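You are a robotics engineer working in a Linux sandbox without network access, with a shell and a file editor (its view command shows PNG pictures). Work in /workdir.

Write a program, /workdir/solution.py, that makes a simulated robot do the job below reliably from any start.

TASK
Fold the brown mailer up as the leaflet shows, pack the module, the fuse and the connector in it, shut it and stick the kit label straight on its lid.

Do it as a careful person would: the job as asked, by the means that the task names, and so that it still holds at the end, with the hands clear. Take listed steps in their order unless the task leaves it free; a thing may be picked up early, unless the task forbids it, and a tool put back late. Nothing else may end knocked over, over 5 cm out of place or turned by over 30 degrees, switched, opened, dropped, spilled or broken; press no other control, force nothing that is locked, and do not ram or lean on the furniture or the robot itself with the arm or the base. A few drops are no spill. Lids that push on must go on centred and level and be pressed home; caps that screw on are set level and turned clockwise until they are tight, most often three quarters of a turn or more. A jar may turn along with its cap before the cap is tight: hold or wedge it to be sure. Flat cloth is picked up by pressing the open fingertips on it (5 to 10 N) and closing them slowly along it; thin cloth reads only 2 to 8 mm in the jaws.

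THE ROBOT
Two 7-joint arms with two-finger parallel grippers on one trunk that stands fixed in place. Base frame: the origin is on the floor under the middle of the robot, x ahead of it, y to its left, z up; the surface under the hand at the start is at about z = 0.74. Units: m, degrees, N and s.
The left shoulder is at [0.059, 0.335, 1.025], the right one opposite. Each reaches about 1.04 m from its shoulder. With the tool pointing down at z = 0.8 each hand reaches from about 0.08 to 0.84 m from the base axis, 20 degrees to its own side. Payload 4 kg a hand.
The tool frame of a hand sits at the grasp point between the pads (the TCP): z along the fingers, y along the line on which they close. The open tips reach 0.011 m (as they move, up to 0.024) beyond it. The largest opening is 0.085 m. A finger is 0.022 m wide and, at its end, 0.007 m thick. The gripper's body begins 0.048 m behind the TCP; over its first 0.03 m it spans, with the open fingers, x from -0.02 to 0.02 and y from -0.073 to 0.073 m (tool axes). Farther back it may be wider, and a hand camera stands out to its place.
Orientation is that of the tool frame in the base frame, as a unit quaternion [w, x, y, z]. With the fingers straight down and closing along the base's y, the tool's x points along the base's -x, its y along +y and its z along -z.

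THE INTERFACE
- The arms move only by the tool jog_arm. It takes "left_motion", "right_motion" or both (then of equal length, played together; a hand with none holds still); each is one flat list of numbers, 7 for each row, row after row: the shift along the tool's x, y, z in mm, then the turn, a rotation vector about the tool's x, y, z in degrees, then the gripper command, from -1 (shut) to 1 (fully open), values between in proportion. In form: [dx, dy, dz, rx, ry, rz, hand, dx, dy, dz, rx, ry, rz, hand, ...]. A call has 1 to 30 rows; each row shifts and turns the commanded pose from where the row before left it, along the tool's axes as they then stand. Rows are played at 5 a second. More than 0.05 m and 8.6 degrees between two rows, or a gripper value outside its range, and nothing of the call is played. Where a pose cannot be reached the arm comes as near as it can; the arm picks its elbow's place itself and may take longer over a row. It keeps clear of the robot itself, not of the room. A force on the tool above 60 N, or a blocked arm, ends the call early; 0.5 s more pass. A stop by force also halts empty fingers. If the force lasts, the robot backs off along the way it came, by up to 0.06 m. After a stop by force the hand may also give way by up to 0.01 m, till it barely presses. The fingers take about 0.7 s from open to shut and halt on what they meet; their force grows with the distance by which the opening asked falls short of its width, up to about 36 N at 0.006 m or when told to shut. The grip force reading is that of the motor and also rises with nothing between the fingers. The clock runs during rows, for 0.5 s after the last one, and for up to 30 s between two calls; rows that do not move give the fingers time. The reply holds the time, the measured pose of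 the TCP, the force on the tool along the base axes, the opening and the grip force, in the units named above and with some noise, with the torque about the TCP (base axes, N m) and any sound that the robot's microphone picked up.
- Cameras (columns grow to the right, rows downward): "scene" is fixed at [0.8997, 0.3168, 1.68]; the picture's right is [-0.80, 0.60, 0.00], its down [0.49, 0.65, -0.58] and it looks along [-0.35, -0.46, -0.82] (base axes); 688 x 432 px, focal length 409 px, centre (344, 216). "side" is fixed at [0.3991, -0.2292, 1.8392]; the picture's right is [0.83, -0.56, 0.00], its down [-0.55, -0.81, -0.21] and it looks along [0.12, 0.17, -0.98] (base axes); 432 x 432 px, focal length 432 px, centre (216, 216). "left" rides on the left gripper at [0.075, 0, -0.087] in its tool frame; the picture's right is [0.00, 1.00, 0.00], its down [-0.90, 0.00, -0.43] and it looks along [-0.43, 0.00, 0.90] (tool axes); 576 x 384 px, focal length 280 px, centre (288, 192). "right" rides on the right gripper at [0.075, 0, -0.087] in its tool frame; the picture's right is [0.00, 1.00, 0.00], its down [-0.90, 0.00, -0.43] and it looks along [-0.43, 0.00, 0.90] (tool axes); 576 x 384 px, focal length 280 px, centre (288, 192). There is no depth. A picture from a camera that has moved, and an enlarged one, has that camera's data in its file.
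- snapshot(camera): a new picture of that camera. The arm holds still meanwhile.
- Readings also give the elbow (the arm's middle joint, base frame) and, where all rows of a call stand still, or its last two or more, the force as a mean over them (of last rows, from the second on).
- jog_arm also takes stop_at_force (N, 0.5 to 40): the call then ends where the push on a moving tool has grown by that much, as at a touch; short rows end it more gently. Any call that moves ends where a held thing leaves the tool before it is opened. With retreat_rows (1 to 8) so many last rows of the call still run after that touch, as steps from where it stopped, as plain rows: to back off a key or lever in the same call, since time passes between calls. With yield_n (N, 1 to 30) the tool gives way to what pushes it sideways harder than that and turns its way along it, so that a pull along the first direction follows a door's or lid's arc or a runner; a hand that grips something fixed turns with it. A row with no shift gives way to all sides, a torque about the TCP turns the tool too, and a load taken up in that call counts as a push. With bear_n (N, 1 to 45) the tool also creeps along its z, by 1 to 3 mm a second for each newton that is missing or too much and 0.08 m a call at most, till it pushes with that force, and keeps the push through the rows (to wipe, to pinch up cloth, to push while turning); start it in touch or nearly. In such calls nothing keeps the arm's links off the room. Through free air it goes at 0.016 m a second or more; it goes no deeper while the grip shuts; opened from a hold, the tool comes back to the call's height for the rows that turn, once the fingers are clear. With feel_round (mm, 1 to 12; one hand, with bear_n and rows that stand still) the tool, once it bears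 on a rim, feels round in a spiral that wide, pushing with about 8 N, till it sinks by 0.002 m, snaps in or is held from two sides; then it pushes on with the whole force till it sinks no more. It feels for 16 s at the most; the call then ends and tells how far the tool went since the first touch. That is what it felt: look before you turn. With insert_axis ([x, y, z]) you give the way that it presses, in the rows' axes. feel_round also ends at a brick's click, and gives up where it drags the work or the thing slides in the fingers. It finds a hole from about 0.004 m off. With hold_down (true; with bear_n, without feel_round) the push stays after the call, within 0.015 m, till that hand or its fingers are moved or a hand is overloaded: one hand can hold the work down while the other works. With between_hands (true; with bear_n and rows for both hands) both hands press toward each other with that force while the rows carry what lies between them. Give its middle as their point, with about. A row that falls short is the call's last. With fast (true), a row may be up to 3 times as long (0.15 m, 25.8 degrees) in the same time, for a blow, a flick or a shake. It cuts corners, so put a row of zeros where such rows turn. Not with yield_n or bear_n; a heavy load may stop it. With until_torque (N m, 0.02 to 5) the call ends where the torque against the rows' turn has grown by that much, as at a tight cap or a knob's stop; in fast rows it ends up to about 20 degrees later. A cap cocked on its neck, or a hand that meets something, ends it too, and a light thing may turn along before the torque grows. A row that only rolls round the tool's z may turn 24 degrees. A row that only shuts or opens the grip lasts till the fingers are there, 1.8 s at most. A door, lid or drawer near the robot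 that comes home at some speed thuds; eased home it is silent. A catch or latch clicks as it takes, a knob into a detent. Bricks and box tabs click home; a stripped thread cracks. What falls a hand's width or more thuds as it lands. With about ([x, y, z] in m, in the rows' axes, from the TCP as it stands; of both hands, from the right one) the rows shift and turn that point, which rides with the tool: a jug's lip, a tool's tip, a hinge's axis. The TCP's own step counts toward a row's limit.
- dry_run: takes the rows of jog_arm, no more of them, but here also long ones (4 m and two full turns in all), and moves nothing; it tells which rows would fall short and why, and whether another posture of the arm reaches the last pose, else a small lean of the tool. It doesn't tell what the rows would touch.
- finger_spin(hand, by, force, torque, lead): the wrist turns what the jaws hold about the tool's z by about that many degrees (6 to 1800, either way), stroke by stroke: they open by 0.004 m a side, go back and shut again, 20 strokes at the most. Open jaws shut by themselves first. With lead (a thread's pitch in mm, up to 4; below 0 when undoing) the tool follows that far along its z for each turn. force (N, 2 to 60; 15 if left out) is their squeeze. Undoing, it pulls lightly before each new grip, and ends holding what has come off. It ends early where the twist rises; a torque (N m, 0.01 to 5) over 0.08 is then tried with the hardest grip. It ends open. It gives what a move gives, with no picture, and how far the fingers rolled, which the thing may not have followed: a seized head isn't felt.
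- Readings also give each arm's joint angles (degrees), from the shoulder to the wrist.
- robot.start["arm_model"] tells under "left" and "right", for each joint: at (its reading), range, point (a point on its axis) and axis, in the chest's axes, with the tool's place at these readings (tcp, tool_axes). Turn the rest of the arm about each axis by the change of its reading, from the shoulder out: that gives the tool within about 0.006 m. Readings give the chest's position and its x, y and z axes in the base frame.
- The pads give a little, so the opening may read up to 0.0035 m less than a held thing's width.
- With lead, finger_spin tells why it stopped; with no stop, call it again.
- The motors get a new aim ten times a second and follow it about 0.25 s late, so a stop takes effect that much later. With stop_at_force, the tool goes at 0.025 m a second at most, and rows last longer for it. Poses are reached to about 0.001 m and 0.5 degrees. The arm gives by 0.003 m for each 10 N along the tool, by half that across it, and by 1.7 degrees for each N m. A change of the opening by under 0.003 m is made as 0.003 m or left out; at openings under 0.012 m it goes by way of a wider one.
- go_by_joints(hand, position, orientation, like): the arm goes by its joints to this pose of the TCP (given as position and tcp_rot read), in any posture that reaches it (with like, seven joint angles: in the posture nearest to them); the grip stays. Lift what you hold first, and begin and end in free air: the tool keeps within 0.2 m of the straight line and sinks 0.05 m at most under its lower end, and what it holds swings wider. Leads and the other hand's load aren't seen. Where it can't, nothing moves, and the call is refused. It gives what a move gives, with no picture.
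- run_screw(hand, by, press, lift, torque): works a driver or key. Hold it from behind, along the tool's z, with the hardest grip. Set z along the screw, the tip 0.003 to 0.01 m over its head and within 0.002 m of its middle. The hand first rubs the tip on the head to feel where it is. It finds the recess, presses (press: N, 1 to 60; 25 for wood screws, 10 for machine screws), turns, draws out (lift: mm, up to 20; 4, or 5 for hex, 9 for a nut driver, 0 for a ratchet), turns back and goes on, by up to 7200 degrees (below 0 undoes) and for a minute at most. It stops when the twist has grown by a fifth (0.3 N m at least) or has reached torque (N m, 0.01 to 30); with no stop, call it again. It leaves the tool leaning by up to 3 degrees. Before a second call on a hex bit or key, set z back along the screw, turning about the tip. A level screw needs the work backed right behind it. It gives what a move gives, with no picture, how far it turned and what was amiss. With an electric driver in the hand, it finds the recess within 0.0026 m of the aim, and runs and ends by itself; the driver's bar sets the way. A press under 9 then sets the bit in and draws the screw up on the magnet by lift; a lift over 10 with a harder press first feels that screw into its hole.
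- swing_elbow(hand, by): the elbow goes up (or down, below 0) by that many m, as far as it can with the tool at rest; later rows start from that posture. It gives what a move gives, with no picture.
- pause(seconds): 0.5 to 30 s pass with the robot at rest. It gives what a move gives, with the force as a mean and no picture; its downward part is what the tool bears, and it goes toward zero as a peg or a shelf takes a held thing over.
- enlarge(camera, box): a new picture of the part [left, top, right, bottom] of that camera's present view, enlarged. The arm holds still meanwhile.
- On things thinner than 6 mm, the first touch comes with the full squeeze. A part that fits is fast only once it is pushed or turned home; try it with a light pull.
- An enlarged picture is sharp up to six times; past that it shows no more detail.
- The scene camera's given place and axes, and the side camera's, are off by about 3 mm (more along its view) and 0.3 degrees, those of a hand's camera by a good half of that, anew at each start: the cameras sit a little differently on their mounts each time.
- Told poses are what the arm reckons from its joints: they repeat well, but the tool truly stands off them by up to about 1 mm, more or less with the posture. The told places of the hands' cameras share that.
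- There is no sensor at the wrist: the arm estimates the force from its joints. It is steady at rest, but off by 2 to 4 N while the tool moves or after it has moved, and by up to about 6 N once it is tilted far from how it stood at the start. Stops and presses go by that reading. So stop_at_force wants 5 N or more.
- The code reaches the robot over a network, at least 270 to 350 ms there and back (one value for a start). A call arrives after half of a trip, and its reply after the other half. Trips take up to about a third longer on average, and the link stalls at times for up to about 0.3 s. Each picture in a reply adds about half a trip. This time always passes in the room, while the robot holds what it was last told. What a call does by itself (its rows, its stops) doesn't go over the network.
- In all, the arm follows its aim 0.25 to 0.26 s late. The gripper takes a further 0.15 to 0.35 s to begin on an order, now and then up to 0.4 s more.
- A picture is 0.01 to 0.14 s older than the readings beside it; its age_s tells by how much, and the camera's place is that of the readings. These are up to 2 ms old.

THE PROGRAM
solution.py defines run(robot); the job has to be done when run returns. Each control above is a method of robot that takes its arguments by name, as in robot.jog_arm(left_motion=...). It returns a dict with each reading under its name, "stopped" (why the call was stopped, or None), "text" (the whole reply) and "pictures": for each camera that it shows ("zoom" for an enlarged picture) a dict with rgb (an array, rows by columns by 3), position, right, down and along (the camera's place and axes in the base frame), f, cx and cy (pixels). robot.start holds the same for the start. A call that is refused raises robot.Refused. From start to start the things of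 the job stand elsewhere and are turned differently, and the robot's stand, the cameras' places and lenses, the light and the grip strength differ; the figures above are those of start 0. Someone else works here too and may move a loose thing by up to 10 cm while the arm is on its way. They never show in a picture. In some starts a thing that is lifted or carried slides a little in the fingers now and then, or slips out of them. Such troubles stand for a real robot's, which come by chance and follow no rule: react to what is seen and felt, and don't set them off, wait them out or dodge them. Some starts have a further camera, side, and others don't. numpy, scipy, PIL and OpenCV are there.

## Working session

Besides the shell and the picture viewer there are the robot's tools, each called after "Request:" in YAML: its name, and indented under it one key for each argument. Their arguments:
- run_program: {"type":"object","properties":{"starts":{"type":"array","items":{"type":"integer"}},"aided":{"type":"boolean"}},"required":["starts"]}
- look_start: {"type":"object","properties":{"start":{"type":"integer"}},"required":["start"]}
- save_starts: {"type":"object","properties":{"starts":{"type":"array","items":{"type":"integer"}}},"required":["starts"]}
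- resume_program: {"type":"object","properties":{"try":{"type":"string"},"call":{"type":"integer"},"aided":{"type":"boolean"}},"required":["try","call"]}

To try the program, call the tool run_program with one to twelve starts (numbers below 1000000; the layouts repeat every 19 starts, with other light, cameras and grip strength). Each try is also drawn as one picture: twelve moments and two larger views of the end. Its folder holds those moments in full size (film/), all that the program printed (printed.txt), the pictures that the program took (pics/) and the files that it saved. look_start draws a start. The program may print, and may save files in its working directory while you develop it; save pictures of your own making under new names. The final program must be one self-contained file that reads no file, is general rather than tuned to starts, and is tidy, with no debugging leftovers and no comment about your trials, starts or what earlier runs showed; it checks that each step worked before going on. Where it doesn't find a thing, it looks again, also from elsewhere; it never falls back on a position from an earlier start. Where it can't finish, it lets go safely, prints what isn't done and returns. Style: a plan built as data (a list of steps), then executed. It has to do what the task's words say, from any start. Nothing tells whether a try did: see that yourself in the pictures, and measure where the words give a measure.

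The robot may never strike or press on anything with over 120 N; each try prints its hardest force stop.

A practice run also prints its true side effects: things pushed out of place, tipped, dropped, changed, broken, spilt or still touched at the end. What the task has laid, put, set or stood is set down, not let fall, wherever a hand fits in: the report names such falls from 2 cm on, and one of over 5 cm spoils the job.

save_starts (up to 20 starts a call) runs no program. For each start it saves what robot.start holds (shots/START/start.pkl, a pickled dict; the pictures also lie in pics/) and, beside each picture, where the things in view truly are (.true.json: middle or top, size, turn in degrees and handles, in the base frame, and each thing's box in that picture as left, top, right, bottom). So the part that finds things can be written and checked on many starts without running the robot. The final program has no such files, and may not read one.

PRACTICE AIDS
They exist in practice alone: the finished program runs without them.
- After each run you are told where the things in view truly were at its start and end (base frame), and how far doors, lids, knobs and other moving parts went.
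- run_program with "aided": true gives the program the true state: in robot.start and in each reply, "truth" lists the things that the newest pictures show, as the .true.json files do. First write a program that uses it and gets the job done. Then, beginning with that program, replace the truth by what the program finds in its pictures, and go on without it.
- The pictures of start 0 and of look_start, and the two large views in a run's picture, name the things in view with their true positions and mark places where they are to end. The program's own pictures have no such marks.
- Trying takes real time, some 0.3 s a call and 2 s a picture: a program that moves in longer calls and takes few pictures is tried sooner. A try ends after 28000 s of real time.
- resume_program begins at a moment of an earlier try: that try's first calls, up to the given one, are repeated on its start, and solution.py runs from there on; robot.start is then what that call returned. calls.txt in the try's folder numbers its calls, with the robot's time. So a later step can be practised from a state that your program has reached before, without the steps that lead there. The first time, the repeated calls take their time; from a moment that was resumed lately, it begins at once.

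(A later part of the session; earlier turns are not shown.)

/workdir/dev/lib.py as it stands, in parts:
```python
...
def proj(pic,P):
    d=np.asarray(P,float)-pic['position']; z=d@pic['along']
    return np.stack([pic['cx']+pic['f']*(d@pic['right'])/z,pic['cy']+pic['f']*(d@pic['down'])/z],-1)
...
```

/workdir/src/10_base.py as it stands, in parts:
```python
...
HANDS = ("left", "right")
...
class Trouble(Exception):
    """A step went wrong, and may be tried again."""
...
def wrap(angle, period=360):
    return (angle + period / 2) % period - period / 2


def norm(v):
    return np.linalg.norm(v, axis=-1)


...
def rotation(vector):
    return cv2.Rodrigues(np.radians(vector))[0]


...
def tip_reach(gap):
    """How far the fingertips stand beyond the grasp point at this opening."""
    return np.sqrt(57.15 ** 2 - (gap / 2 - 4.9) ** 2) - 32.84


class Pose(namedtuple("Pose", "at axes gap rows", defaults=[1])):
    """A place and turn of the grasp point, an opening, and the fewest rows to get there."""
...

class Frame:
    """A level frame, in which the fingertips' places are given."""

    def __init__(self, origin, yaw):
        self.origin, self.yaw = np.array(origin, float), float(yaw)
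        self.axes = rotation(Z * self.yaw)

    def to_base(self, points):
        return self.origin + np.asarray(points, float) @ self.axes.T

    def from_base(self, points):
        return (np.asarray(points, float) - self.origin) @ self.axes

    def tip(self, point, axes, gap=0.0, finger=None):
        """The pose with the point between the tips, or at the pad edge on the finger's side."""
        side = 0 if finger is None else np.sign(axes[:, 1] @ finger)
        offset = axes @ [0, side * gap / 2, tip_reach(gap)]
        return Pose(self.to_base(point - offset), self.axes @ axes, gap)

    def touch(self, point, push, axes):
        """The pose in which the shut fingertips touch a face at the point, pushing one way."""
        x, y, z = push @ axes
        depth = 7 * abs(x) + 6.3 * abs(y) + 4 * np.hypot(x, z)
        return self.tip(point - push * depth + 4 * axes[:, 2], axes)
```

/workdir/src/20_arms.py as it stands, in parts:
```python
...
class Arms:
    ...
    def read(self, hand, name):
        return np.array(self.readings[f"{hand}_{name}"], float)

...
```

View /workdir/tmp/a.png

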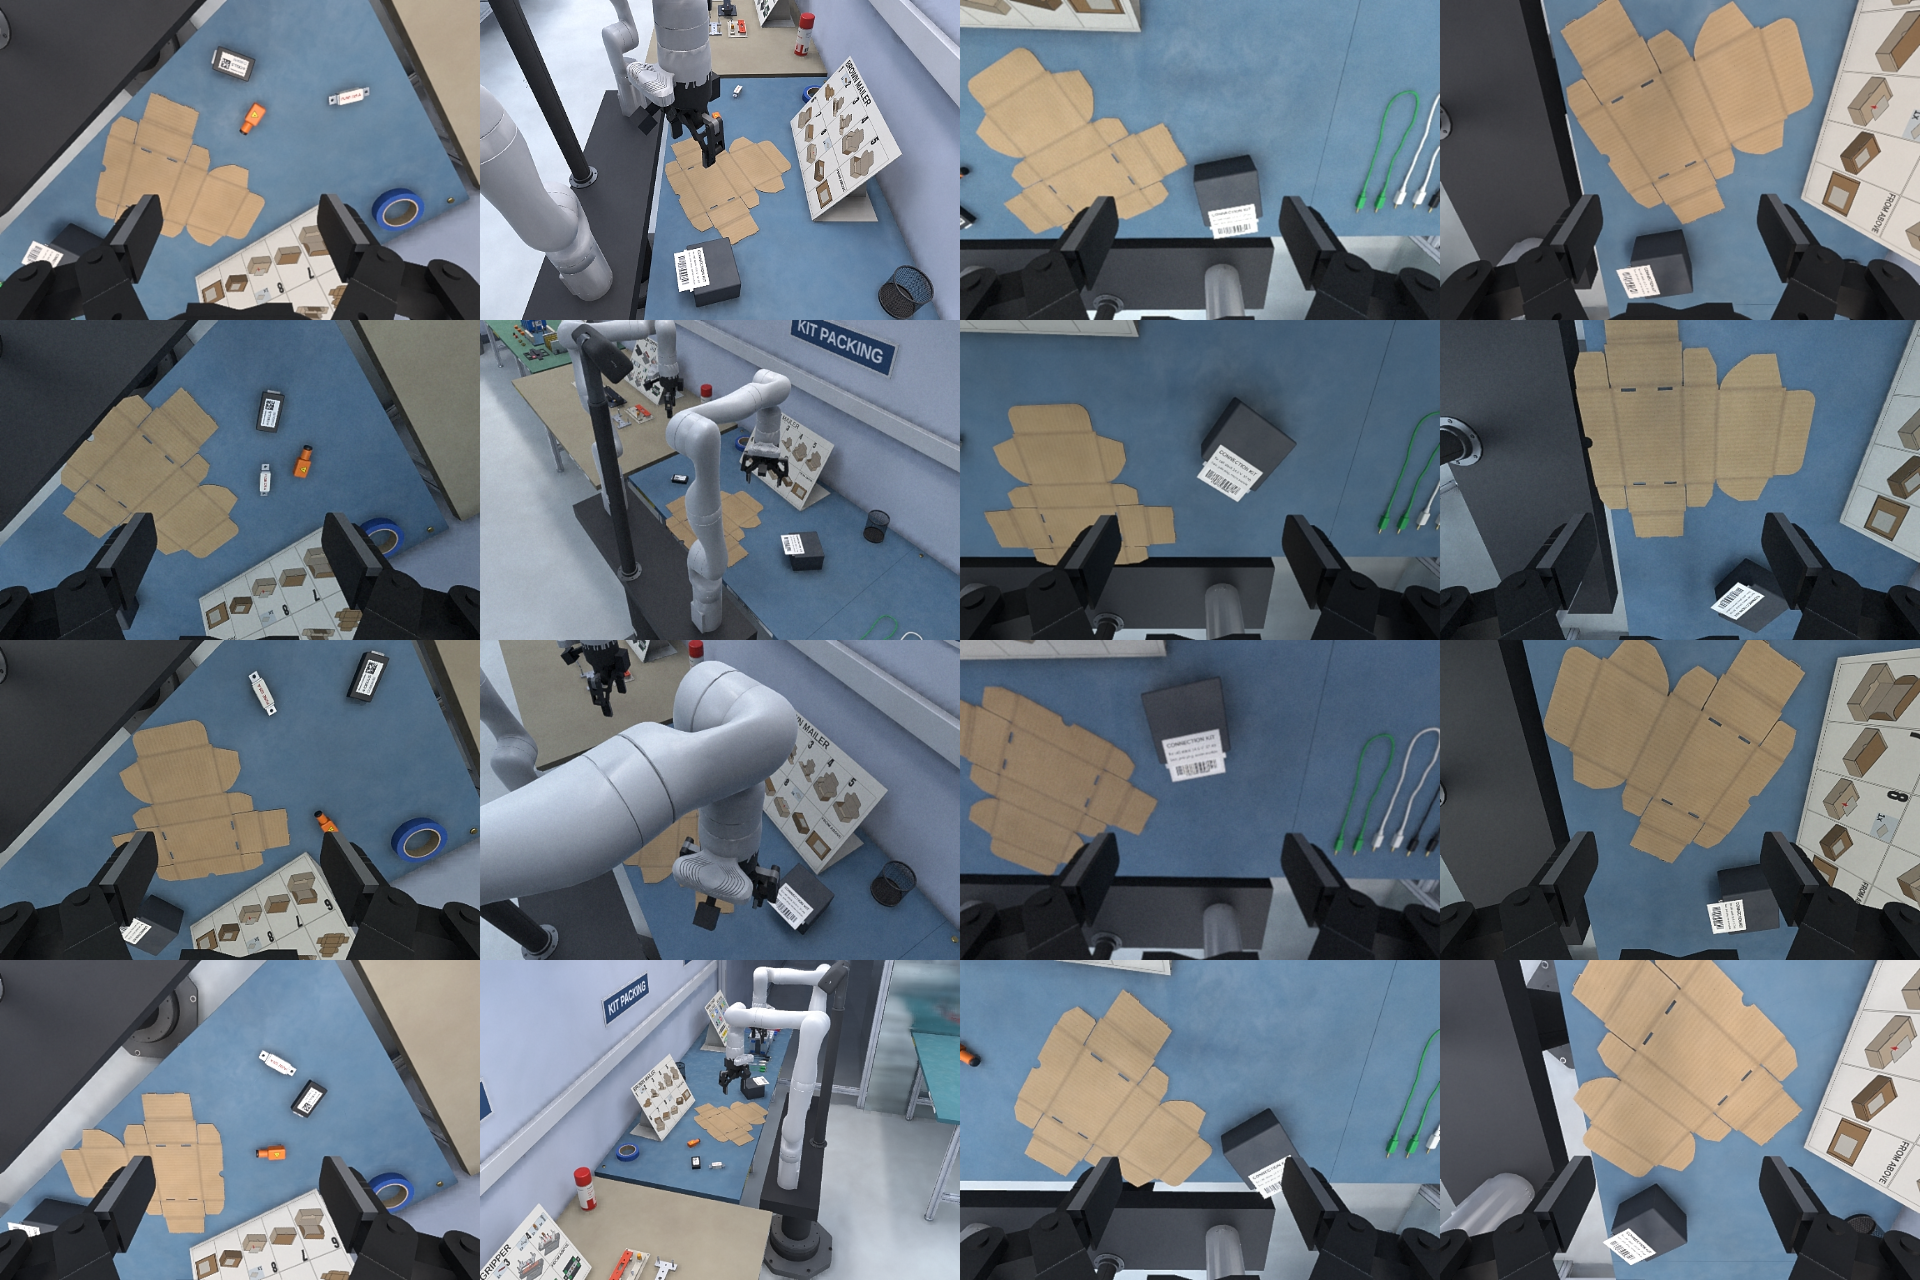

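```bash
cd /workdir && cat > tmp/v2.py <<'E'
import pickle,cv2,numpy as np,sys
sys.path.insert(0,'dev')
from lib import proj,Rz
def col(p,P):
    uv=proj(p,P); H,W=p['rgb'].shape[:2]; ok=(uv[:,0]>2)&(uv[:,0]<W-3)&(uv[:,1]>2)&(uv[:,1]<H*.55)
    if ok.sum()<5: return None
    c=p['rgb'][uv[ok,1].astype(int),uv[ok,0].astype(int)].astype(float); return np.median(c,0)
f=lambda c:'' if c is None else f"{c[1]:3.0f} {np.log(c[0]/c[1]):5.2f} {np.log(c[2]/c[1]):5.2f}"
for s in range(19):
    st=pickle.load(open(f'shots/{s}/start.pkl','rb'))
    import json,glob
    T={t['name']:t for g in glob.glob(f'shots/{s}/pics/*.true.json') for t in (lambda j:j if isinstance(j,list) else j['things'])(json.load(open(g)))}
    m=T['brown mailer']; out=[]
    for c in('left','right'):
        p=st['pictures'][c]; p={k:np.array(v) for k,v in p.items()}
        im=cv2.blur(p['rgb'],(5,5)).astype(float).reshape(-1,3)+1; w=np.log(im[:,0]/im[:,2])
        out+= [f(np.median(im[(w>.3)&(im[:,1]>50)],0)) if ((w>.3)&(im[:,1]>50)).sum()>3000 else ' '*15, f(np.median(im[(w<-.3)&(im[:,1]>50)],0))]
    print(f'{s:2}',' | '.join(out))
E
python3 tmp/v2.py
```

```text
 0 141  0.15 -0.20 | 111 -0.27  0.24 | 128  0.14 -0.21 | 104 -0.29  0.23
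 1 157  0.18 -0.24 | 134 -0.23  0.17 | 151  0.13 -0.24 | 128 -0.27  0.17
 2 114  0.12 -0.19 |  95 -0.31  0.26 | 105  0.15 -0.20 |  86 -0.28  0.24
 3 133  0.13 -0.20 | 107 -0.30  0.25 | 132  0.15 -0.23 | 110 -0.27  0.21
 4 136  0.16 -0.30 | 111 -0.26  0.17 | 128  0.13 -0.28 | 104 -0.29  0.16
 5 122  0.15 -0.21 |  97 -0.33  0.24 | 110  0.13 -0.23 |  88 -0.30  0.21
 6 114  0.25 -0.29 |  96 -0.17  0.15 | 122  0.10 -0.21 |  99 -0.33  0.25
 7 120  0.15 -0.25 |  97 -0.28  0.20 | 100  0.15 -0.20 |  82 -0.28  0.25
 8 171  0.13 -0.22 | 132 -0.28  0.22 | 155  0.16 -0.25 | 130 -0.24  0.16
 9 159  0.16 -0.22 | 132 -0.25  0.19 | 151  0.13 -0.21 | 130 -0.27  0.21
10 142  0.13 -0.19 | 128 -0.29  0.24 | 145  0.14 -0.21 | 125 -0.26  0.22
11 166  0.12 -0.24 | 136 -0.29  0.17 | 169  0.15 -0.26 | 139 -0.25  0.13
12 145  0.13 -0.27 | 105 -0.27  0.20 | 131  0.21 -0.30 | 109 -0.20  0.14
13 119  0.16 -0.28 |  99 -0.25  0.16 | 118  0.14 -0.28 |  94 -0.27  0.16
14 111  0.11 -0.24 |  89 -0.31  0.21 | 114  0.10 -0.21 |  89 -0.31  0.25
15 122  0.13 -0.21 | 106 -0.28  0.23 | 116  0.17 -0.21 |  99 -0.25  0.22
16 146  0.17 -0.25 | 124 -0.24  0.18 | 136  0.17 -0.31 | 119 -0.24  0.11
17 167  0.12 -0.24 | 131 -0.29  0.19 | 132  0.15 -0.31 | 112 -0.25  0.13
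18 159  0.17 -0.27 | 133 -0.24  0.15 | 150  0.21 -0.31 | 124 -0.20  0.13
```

```bash
cd /workdir && python3 - <<'E'
import re
s=open('src/10_base.py').read()
old=s[s.index('class Frame:'):]
new='''class Frame:
    """A level frame in which the fingertips' places are given; side -1 mirrors its x."""

    def __init__(self, origin, yaw, side=1):
        self.origin, self.yaw, self.side = np.array(origin, float), float(yaw), side
        self.axes = rotation(Z * self.yaw) * [side, 1, 1]

    def to_base(self, points):
        return self.origin + np.asarray(points, float) @ self.axes.T

    def from_base(self, points):
        return (np.asarray(points, float) - self.origin) @ self.axes

    def shifted(self, by):
        return Frame(self.to_base(by), self.yaw, self.side)

    def tip(self, point, axes, gap=0.0, finger=None):
        """The pose with the point between the tips, or at the pad edge on the finger's side."""
        across = 0 if finger is None else np.sign(axes[:, 1] @ finger)
        offset = axes @ [0, across * gap / 2, tip_reach(gap)]
        return Pose(self.to_base(point - offset), self.axes @ axes * [1, self.side, 1], gap)

    def touch(self, point, push, axes):
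        """The pose in which the shut fingertips touch a face at the point, pushing one way."""
        x, y, z = push @ axes
        depth = 7 * abs(x) + 6.3 * abs(y) + 4 * np.hypot(x, z)
        return self.tip(point - push * depth + 4 * axes[:, 2], axes)


'''
s=s.replace(old,new); open('src/10_base.py','w').write(s)
E
cat > src/15_blank.py <<'E'
# ---------------------------------------------------------------- the mailer's shape

CARD = 3.0  # its thickness
Panel = namedtuple("Panel", "parent outward hinge outline")
EAR = np.array([(87.4, 59.3), (135, 59.3), (139, 62.5), (139, 96), (114, 110), (87.4, 111.5)])
PANELS = {  # the half of the flat blank with x over 0, in convex pieces
    "floor": Panel(None, X, 0, [(0, -56.5), (90.8, -56.5), (90.8, 56.5), (0, 56.5)]),
    "front": Panel("floor", -Y, 56.5, [(0, -56.5), (87.4, -56.5), (87.4, -113.6), (12, -113.6),
                                       (0, -101)]),
    "back": Panel("floor", Y, 56.5, [(0, 56.5), (87.4, 56.5), (87.4, 114.5), (0, 114.5)]),
    "lid": Panel("back", Y, 114.5, [(0, 114.5), (79.7, 114.5), (79.7, 224.2), (0, 224.2)]),
    "flap": Panel("lid", Y, 224.2, [(0, 224.2), (74.7, 224.2), (74.7, 252), (72.5, 262),
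                                    (68, 268), (62, 272.5), (52, 274.3), (0, 274.3)]),
    "front ear": Panel("front", X, 87.4, EAR * [1, -1]),
    "back ear": Panel("back", X, 87.4, EAR),
    "wing": Panel("lid", X, 79.7, [(79.7, 116.5), (87, 118), (97, 123.5), (106, 132), (116, 144),
                                   (127.5, 163), (127.5, 200), (79.7, 216)]),
    "outer": Panel("floor", X, 90.8, [(90.8, -57.2), (148.9, -57.2), (148.9, 57.2), (90.8, 57.2)]),
    "strip": Panel("outer", X, 148.9, [(148.9, -53.7), (155.7, -53.4), (155.7, 53.4),
                                       (148.9, 53.7)]),
    "inner": Panel("strip", X, 155.7, [(155.7, -53.4), (210.5, -50.5), (212, -30), (212, 30),
                                       (210.5, 50.5), (155.7, 53.4)]),
}
SPINE = ("front", "back", "lid", "flap")  # the panels that both halves share


def crease(name, side):
    return name if name in SPINE else (name, side)


def folded(name, angles):
    """The turn and the shift that take a panel from the flat blank to its folded place."""
    parent, outward, hinge, _ = PANELS[name]
    if parent is None:
        return np.eye(3), np.zeros(3)
    turn, shift = folded(parent, angles)
    own = rotation(np.array([outward[1], -outward[0], 0]) * angles.get(name, 0))
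    pivot = outward * hinge + Z * CARD / 2
    return turn @ own, turn @ (pivot - own @ pivot) + shift


def on_panel(name, angles, out, across=0.0):
    """A point in a panel's middle plane, the way out from its crease, and its inner normal."""
    _, outward, hinge, _ = PANELS[name]
    turn, shift = folded(name, angles)
    flat = outward * (hinge + out) + across * (X + Y - abs(outward)) + Z * CARD / 2
    return turn @ flat + shift, turn @ outward, turn @ Z


def slab(outline, thickness):
    return np.array([(x, y, z) for x, y in outline for z in (0, thickness)])


def pieces(creases):
    """The corners of each piece of card in the mailer's frame, for given crease angles."""
    found = []
    for side in (1, -1):
        angles = {name: creases.get(crease(name, side), 0) for name in PANELS}
        for name, panel in PANELS.items():
            turn, shift = folded(name, angles)
            found.append((slab(panel.outline, CARD) @ turn.T + shift) * [side, 1, 1])
    return found


E
cat > src/30_sight.py <<'E'
# ---------------------------------------------------------------- sight

CLEAR_ROWS = 212  # the rows of a hand's picture that its own fingers never cover


def disc(size):
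    return cv2.getStructuringElement(cv2.MORPH_ELLIPSE, (size, size))


def opened(mask, size):
    return cv2.morphologyEx(mask.astype(np.uint8), cv2.MORPH_OPEN, disc(size))


class View:
    """A picture of a hand's camera, sorted into blue table, brown card and other things."""

    def __init__(self, hand, picture):
        self.hand = hand
        self.at = 1000 * np.array(picture["position"])
        self.axes = np.c_[picture["right"], picture["down"], picture["along"]]
        self.f, self.centre = picture["f"], np.array([picture["cx"], picture["cy"]]) - 0.5
        rgb = cv2.GaussianBlur(np.float32(picture["rgb"]), (0, 0), 0.8) + 4
        warmth = np.log(rgb[..., 0] / rgb[..., 2])
        blue = (rgb[..., 1] > 40) & (warmth < -0.25)
        if blue.mean() < 0.01:
            raise Trouble("the table isn't in view")
        self.warmth = warmth - np.median(warmth[blue])
        self.light = rgb[..., 1] / np.median(rgb[..., 1][blue])
        self.table = (self.light > 0.3) & (abs(self.warmth) < 0.2)
        self.card = (self.light > 0.3) & (abs(self.warmth - 1.05) < 0.35)
        self.other = opened(~self.table & ~self.card, 5)
        self.known = np.float32(cv2.dilate(self.other, disc(5)) == 0)
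        self.brown = np.clip((self.warmth - 0.2) / 0.6, 0, 1) * self.known

    def project(self, points, offset=0):
        seen = (points - self.at) @ self.axes - offset
        return self.centre + self.f * seen[..., :2] / np.maximum(seen[..., 2:], 20)

    def ground(self, pixels, height, offset=0):
        """Where the rays through these pixels meet a level plane."""
        rays = np.c_[(pixels - self.centre) / self.f, np.ones(len(pixels))] @ self.axes.T
        eye = self.at + self.axes @ (offset * np.ones(3))
        return eye + rays * (height - eye[2]) / np.minimum(rays[:, 2:], -0.05)

    def mismatch(self, solids, offset, shrink):
        """Per pixel of the shrunk picture, the solids' outline less the card that is seen."""
        size = np.array(self.known.shape[::-1]) // shrink
        canvas = np.zeros(2 * size[::-1], np.uint8)
        for solid in solids:
            corners = (self.project(solid, offset) + 0.5) * 2 / shrink - 0.5
            cv2.fillConvexPoly(canvas, cv2.convexHull(np.int32(16 * corners)), 255, shift=4)
        drawn, known, brown = (cv2.resize(image, size, interpolation=cv2.INTER_AREA)
                               for image in (canvas, self.known, self.brown))
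        return drawn * known / 255 - brown, drawn


class Sight:
    """Keeps the mailer's place and crease angles, and the cameras' offsets, true to pictures."""

    PLACE = {"x": 50, "y": 50, "yaw": 30}

    def __init__(self, arms):
        self.arms = arms
        self.state = {"x": 0, "y": 0, "yaw": 0}
        self.state.update({(hand, axis): 0 for hand in HANDS for axis in range(3)})

    def frame(self, side=1, state=None):
        state = state or self.state
        return Frame([state["x"], state["y"], self.arms.table], state["yaw"], side)

    def offset(self, view, state=None):
        return np.array([(state or self.state)[view.hand, axis] for axis in range(3)])

    def snap(self, hand):
        return View(hand, self.arms.robot.snapshot(camera=hand)["pictures"][hand])

    def compare(self, state, views, shrink):
        frame = self.frame(state=state)
        solids = [frame.to_base(piece) for piece in pieces(state)]
        return [view.mismatch(solids, self.offset(view, state), shrink) for view in views]

    def residuals(self, state, views, shrink):
        return np.concatenate([cv2.GaussianBlur(wrong, (0, 0), 1.2).ravel()
                               for wrong, _ in self.compare(state, views, shrink)])

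    def cost(self, state, views):
        return float(np.sum(self.residuals(state, views, 4) ** 2))

    def refine(self, state, views, spread, shrinks):
        """Gauss-Newton from coarse to fine; spread tells how far each value may be off."""
        keys, prior = list(spread), np.array([state.get(key, 0) for key in spread], float)
        values, weight = prior.copy(), 4 / np.array(list(spread.values()))

        def at(values):
            return {**state, **dict(zip(keys, values))}

        for shrink in shrinks:
            nudges = np.diag([shrink * (0.4 if key == "yaw" else 1) for key in keys])
            errors = self.residuals(at(values), views, shrink)
            slopes = np.array([(self.residuals(at(values + nudge), views, shrink)
                                - self.residuals(at(values - nudge), views, shrink))
                               / (2 * nudge.sum()) for nudge in nudges])
            pull = (weight / shrink) ** 2
            values -= np.linalg.solve(slopes @ slopes.T + np.diag(pull),
                                      slopes @ errors + pull * (values - prior))
        return at(values)

    def search(self, views):
        """Try the mailer at every turn on the biggest patch of card."""
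        patches = []
        for view in views:
            count, labels, stats, _ = cv2.connectedComponentsWithStats(opened(view.card, 7))
            rim = cv2.dilate(np.uint8(view.table), disc(9)) > 0
            if count > 1:
                best = 1 + np.argmax(np.bincount(labels[rim], minlength=count)[1:])
                pixels = np.argwhere(labels == best)[::20, ::-1]
                patches.append(view.ground(pixels, self.arms.table + 10))
        if not patches:
            raise Trouble("the mailer isn't in view")
        middle, own = np.median(np.vstack(patches), axis=0), np.vstack(pieces(self.state)).mean(0)
        tries = []
        for yaw in range(0, 360, 30):
            x, y, _ = middle - rotation(Z * yaw) @ own
            start = {**self.state, "x": x, "y": y, "yaw": yaw}
            tries.append(self.refine(start, views, self.PLACE, [16] * 4 + [8] * 4))
        return min(tries, key=lambda state: self.cost(state, views))

    def misfit(self, state, views):
        """The share of the mailer's outline in the pictures that is off by over some pixels."""
        wrong = outline = 0
        for difference, drawn in self.compare(state, views, 2):
            near = cv2.dilate(drawn, disc(15)) > 0
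            wrong += opened((abs(difference) > 0.6) & near, 3).sum()
            outline += (drawn > 0).sum()
        return wrong / outline if outline > 500 else 1
E
cat > dev/load.py <<'E'
import glob,pickle,numpy as np,time,cv2
np.set_printoptions(precision=1,suppress=True,linewidth=200)
exec(compile(''.join(open(f).read() for f in sorted(glob.glob('/workdir/src/[1-8]*.py'))),'src','exec'))
class FakeArms: table=740.
E
cat > tmp/v3.py <<'E'
exec(open('dev/load.py').read())
ims=[]
for s in (1,4,5,6,7,8,9,18):
    pics,T=pickle.load(open(f'data/s{s}.pkl','rb')); m=T['brown mailer']; tr=np.r_[np.array(m['centre'][:2])*1000,m['yaw']]
    S=Sight(FakeArms); V=lambda *tags:[View(c,p) for c,t,p in pics if t in tags and c in HANDS]
    err=lambda st:np.array([st['x']-tr[0],st['y']-tr[1],wrap(st['yaw']-tr[2])])
    t=time.time(); v=V('A','B'); st=S.search(v); t1=time.time()-t
    st2=S.refine(st,v,S.PLACE,[4,4,2,2,1,1]); t2=time.time()-t
    c=V('C'); st3=S.refine(st2,c,{**S.PLACE,**{(h,a):3 for h in HANDS for a in range(3)}},[2,2,1,1,1]); t3=time.time()-t
    print(s,err(st),err(st2),err(st3),np.array([st3[h,a] for h in HANDS for a in range(3)]),round(S.misfit(st2,v),4),round(S.misfit(st3,c),4),np.array([t1,t2,t3]), [err(S.refine(st3,[x],S.PLACE,[2,1,1])).round(1).tolist() for x in v])
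    if s in(1,5,7): ims.append(np.hstack([np.dstack([128+127*d,128+127*d,(128+127*d)*(.6+.4*x.known)]) for (d,_),x in zip(S.compare(st3,c[:3],1),c)]))
cv2.imwrite('tmp/a.png',np.vstack(ims).clip(0,255).astype(np.uint8))
print(m)
E
python3 tmp/v3.py
```

```text
1 [0.3 0.9 0.7] [1.3 1.2 0.7] [1.2 0.8 0.6] [-0.1 -1.8 -5.7  0.9  1.8 -0.9] 0.0023 0.0 [1.9 2.1 2.9] [[2.9, -0.4, 0.7], [0.6, 2.2, 0.5], [2.6, -0.1, 0.8], [-0.1, 2.0, 0.6]]
4 [ 0.9  0.  -0. ] [ 1.1 -1.2  0.3] [ 0.4 -0.3  0.5] [-1.8 -0.9  3.3 -0.2  0.1 -2.3] 0.0 0.0 [2.1 2.4 3.1] [[2.0, -0.2, 0.7], [1.0, -0.1, 0.2], [1.5, 1.3, 0.7], [-0.1, -0.9, 0.3]]
5 [-1.9 -0.4  0.1] [-0.3 -0.4  0. ] [ 0.4  0.4 -0. ] [ 1.2  2.2  3.5 -0.7  0.7 -0.9] 0.0003 0.0 [1.9 2.2 2.9] [[-0.1, 1.3, -0.0], [0.0, -0.4, 0.0], [0.8, 0.9, -0.0], [-0.6, -1.3, 0.0]]
6 [ 0.3 -0.8 -0.3] [ 0.2 -1.1 -0.1] [-0.4  0.2 -0.2] [-1.5 -1.1  3.3  1.   0.9  0.7] 0.0003 0.0 [2.1 2.4 3.2] [[-0.6, 0.1, -0.2], [0.5, -0.8, -0.1], [-0.7, 0.5, -0.2], [-0.2, -0.2, -0.2]]
7 [ 0.5  1.  -0.2] [ 1.1  1.2 -0.5] [ 0.2  1.  -0.6] [ 1.1  1.2  1.3  0.2  3.  -0.1] 0.0 0.0 [2.2 2.4 3.2] [[-0.1, 0.1, -0.5], [2.6, 2.1, -0.8], [0.3, 1.6, -0.5], [0.2, 1.9, -0.6]]
8 [-0.9  2.   0.2] [ 0.9  1.4 -0.1] [-0.4  1.6 -0.2] [ 1.4  1.2 -2.5 -0.5  0.8  0.2] 0.0025 0.0 [2.1 2.3 3. ] [[0.3, -2.5, -0.1], [0.9, 5.5, -0.4], [1.0, -1.0, -0.1], [0.7, 2.5, -0.2]]
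9 [-1.4 -1.1 -1. ] [-0.5 -0.6 -0.8] [ 0.7  0.3 -0.6] [ 0.8  0.8  2.  -1.6 -0.8 -2.8] 0.0 0.0 [2.  2.3 3. ] [[0.8, 0.2, -0.6], [0.8, 0.5, -0.6], [0.1, -0.1, -0.7], [-0.2, -0.1, -0.6]]
18 [ 0.4 -2.7 -0. ] [ 0.5 -1.4  0.2] [-0.   0.1  0.1] [-1.2 -0.8 -1.   0.5  2.  -1.6] 0.0 0.0 [2.1 2.4 3.1] [[-1.5, -1.3, 0.1], [1.2, -0.1, 0.1], [-1.7, -1.0, 0.2], [1.8, -0.4, -0.0]]
{'name': 'brown mailer', 'centre': [0.615, 0.012, 0.741], 'size': [0.181, 0.113, 0.003], 'yaw': 139.0, 'tilt': 0, 'foot_top_z': [0.74, 0.743]}
```

View /workdir/tmp/a.png

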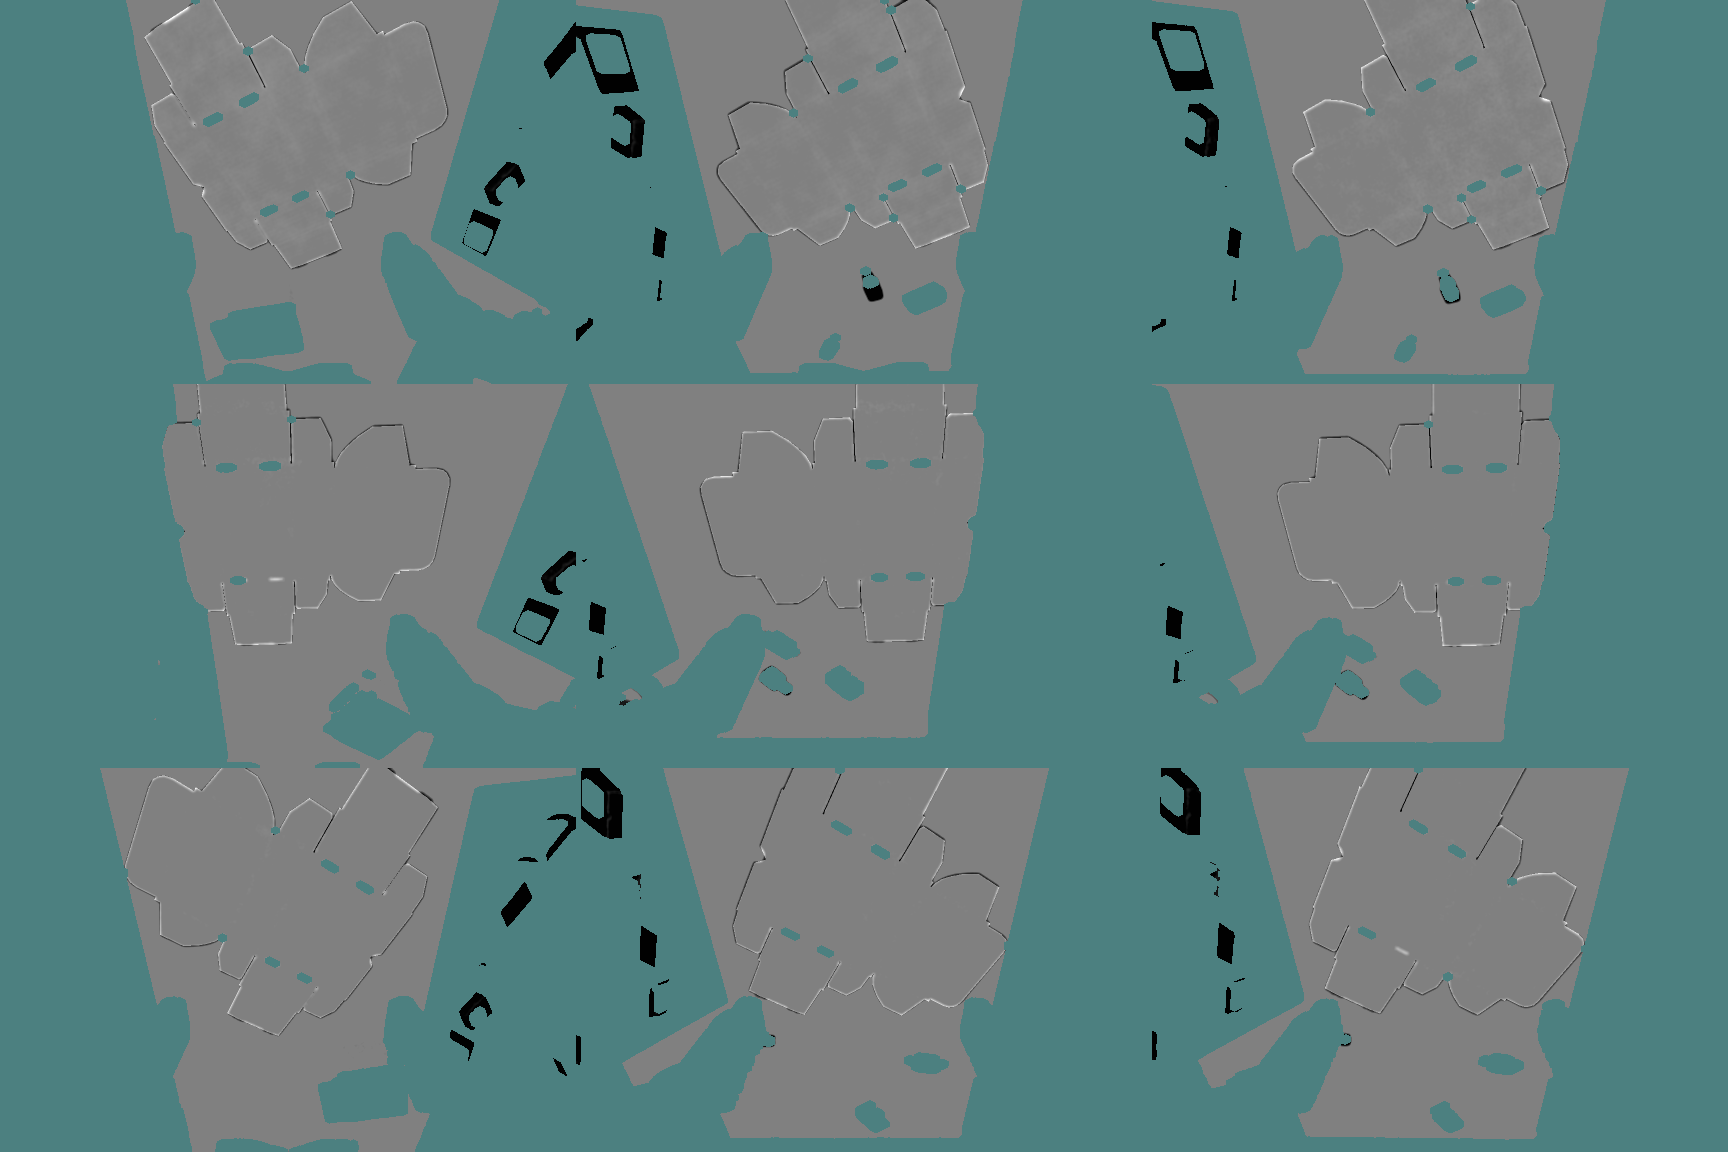

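```bash
cd /workdir && python3 - <<'E'
s=open('src/30_sight.py').read()
s=s.replace('''        self.card = (self.light > 0.3) & (abs(self.warmth - 1.05) < 0.35)''','''        self.card = (self.light > 0.3) & (abs(self.warmth - 1) < 0.38)''')
s=s.replace("(self.warmth - 0.2) / 0.6","(self.warmth - 0.22) / 0.46")
a=s.index('    def project(self'); b=s.index('    def mismatch(')
s=s[:a]+'''    def mounted(self, state):
        """The camera's place and axes, corrected for how it truly sits on the hand."""
        offset = np.array([state[self.hand, axis] for axis in range(6)], float)
        return self.at + self.axes @ offset[:3], self.axes @ rotation(offset[3:] / 6)

    def project(self, points, state):
        at, axes = self.mounted(state)
        seen = (points - at) @ axes
        return self.centre + self.f * seen[..., :2] / np.maximum(seen[..., 2:], 20)

    def ground(self, pixels, height, state):
        """Where the rays through these pixels meet a level plane."""
        at, axes = self.mounted(state)
        rays = np.c_[(pixels - self.centre) / self.f, np.ones(len(pixels))] @ axes.T
        return at + rays * (height - at[2]) / np.minimum(rays[:, 2:], -0.05)

'''+s[b:]
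s=s.replace("def mismatch(self, solids, offset, shrink)","def mismatch(self, solids, state, shrink)").replace("self.project(solid, offset)","self.project(solid, state)")
s=s.replace("for axis in range(3)})","for axis in range(6)})")
a=s.index('    def offset(self'); b=s.index('    def snap(')
s=s[:a]+s[b:]
s=s.replace("self.offset(view, state), shrink","state, shrink").replace("self.arms.table + 10))","self.arms.table + 10, self.state))")
open('src/30_sight.py','w').write(s)
E
cat > tmp/v3.py <<'E'
exec(open('dev/load.py').read())
for s in (1,4,5,6,7,8,9,18):
    pics,T=pickle.load(open(f'data/s{s}.pkl','rb')); m=T['brown mailer']; tr=np.r_[np.array(m['centre'][:2])*1000,m['yaw']]
    S=Sight(FakeArms); V=lambda *tags:[View(c,p) for c,t,p in pics if t in tags and c in HANDS]
    err=lambda st:np.array([st['x']-tr[0],st['y']-tr[1],wrap(st['yaw']-tr[2])])
    v=V('A','B'); st=S.search(v)
    st2=S.refine(st,v,S.PLACE,[4,4,2,2,1,1]); c=V('C')+v; t=time.time()
    st3=S.refine(st2,c,{**S.PLACE,**{(h,a):[2,2,3,1.2,1.2,1.2][a] for h in HANDS for a in range(6)}},[2,2,1,1]); t3=time.time()-t
    E=np.array([err(S.refine(st3,[x],S.PLACE,[2,1,1])) for x in c])-err(st3)
    print(s,err(st3),np.array([st3[h,a] for h in HANDS for a in range(6)]),round(t3,1),norm(E[:,:2]))
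E
python3 tmp/v3.py
```

```text
1 [1.2 1.  0.5] [-0.2 -1.  -4.5  0.7 -0.1  1.2  0.9  0.6  0.2 -0.6 -0.1  0.9] 2.5 [1.1 1.5 1.3 1.  0.9 0.8 0.5 0.5]
4 [ 0.3 -0.   0.3] [-1.5  0.1  4.1  0.8 -0.4  1.8 -0.1 -0.2 -1.8 -0.1 -0.1 -0. ] 2.4 [1.1 0.8 1.4 1.  0.7 1.  1.4 1.5]
5 [ 0.4  0.3 -0.1] [ 0.5  1.2  4.  -0.9  0.4  0.4 -0.3  0.5 -0.6 -0.1 -0.5  0.3] 2.5 [1.  1.2 1.  0.8 1.2 1.2 0.6 1.3]
6 [-0.5  0.  -0.1] [-1.2 -1.   4.1  0.1  0.  -0.5  0.5  0.4  1.1 -0.3  0.4 -0.4] 2.3 [0.8 0.5 0.4 0.8 0.7 1.3 0.7 0.9]
7 [ 0.2  1.2 -0.5] [-0.   0.4  2.  -0.4  0.8  0.3  0.2  1.9  0.8 -0.4  0.2 -0.9] 2.3 [0.7 1.1 0.7 0.9 0.6 1.1 0.6 0.3]
8 [-0.1  1.2 -0.1] [ 1.3  0.8 -0.1  0.1  0.1  0.4  0.2  0.7  2.1  0.3 -0.4 -0.8] 2.2 [1.5 1.9 2.  1.6 2.6 2.7 1.4 0.5]
9 [ 0.7  0.2 -0.6] [ 0.8 -0.1  2.8 -0.5  0.   0.1 -0.7 -0.8 -1.8  0.2 -0.8  0. ] 2.3 [0.7 0.7 0.6 0.6 0.5 0.6 0.8 0.5]
18 [-0.2  0.3  0.4] [-0.8 -1.1  0.1 -0.   0.  -1.4  0.3  1.  -0.7 -0.6  0.3 -1.3] 2.2 [1.1 1.3 1.3 1.  1.  0.6 0.6 1. ]
```

```bash
cd /workdir && cat > tmp/v4.py <<'E'
exec(open('dev/load.py').read())
ims=[]
for s in (1,4,5,6,7,8,9,18):
    pics,T=pickle.load(open(f'data/s{s}.pkl','rb')); S=Sight(FakeArms); row=[]; out=[]
    for c,t,p in pics:
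        if t in('module','fuse','connector','kit label'):
            v=View(c,p); row.append(cv2.resize(p['rgb'][60:280,150:430],(240,188)))
            if t=='connector':
                u=v.project(np.array(T[t]['centre'])*1000,S.state).astype(int); w=v.warmth[u[1]-25:u[1]+25,u[0]-12:u[0]+12]; out.append(np.percentile(w[w>.8],[10,50,90])*100)
            if t=='kit label':
                u=v.project(np.array(T[t]['centre'])*1000,S.state).astype(int); w=v.light[u[1]-25:u[1]+25,u[0]-25:u[0]+25]; out.append(np.percentile(w,[10,50,90])*100)
        if t=='C' and len(out)==0: v=View(c,p); out.append(np.percentile(v.warmth[opened(v.card,9)>0],[2,50,98])*100)
    print(s,*out); ims.append(np.hstack(row))
cv2.imwrite('tmp/a.png',np.hstack([np.vstack(ims[:4]),np.vstack(ims[4:])])[:,:,::-1])
E
python3 tmp/v4.py
```

```text
1 [67.3 78.3 90. ] [125.4 143.9 191.8] [114.9 148.9 180.4]
4 [65.4 82.3 88.3] [126.9 146.2 201.4] [125.9 172.6 183.3]
5 [69.6 82.7 86.1] [139.4 146.9 179.3] [130.5 161.3 198. ]
6 [63.5 83.2 91.9] [147.  161.7 180.4] [125.5 164.3 184.3]
7 [63.8 83.1 91.7] [141.4 156.5 186.6] [154.3 182.8 198.2]
8 [67.5 78.1 86.6] [144.3 157.6 184. ] [110.  149.9 171. ]
9 [68.4 77.1 83.2] [147.1 156.5 183. ] [125.1 165.7 174.1]
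18 [65.7 80.6 87.7] [129.5 140.3 176.2] [122.1 199.2 203.3]
```

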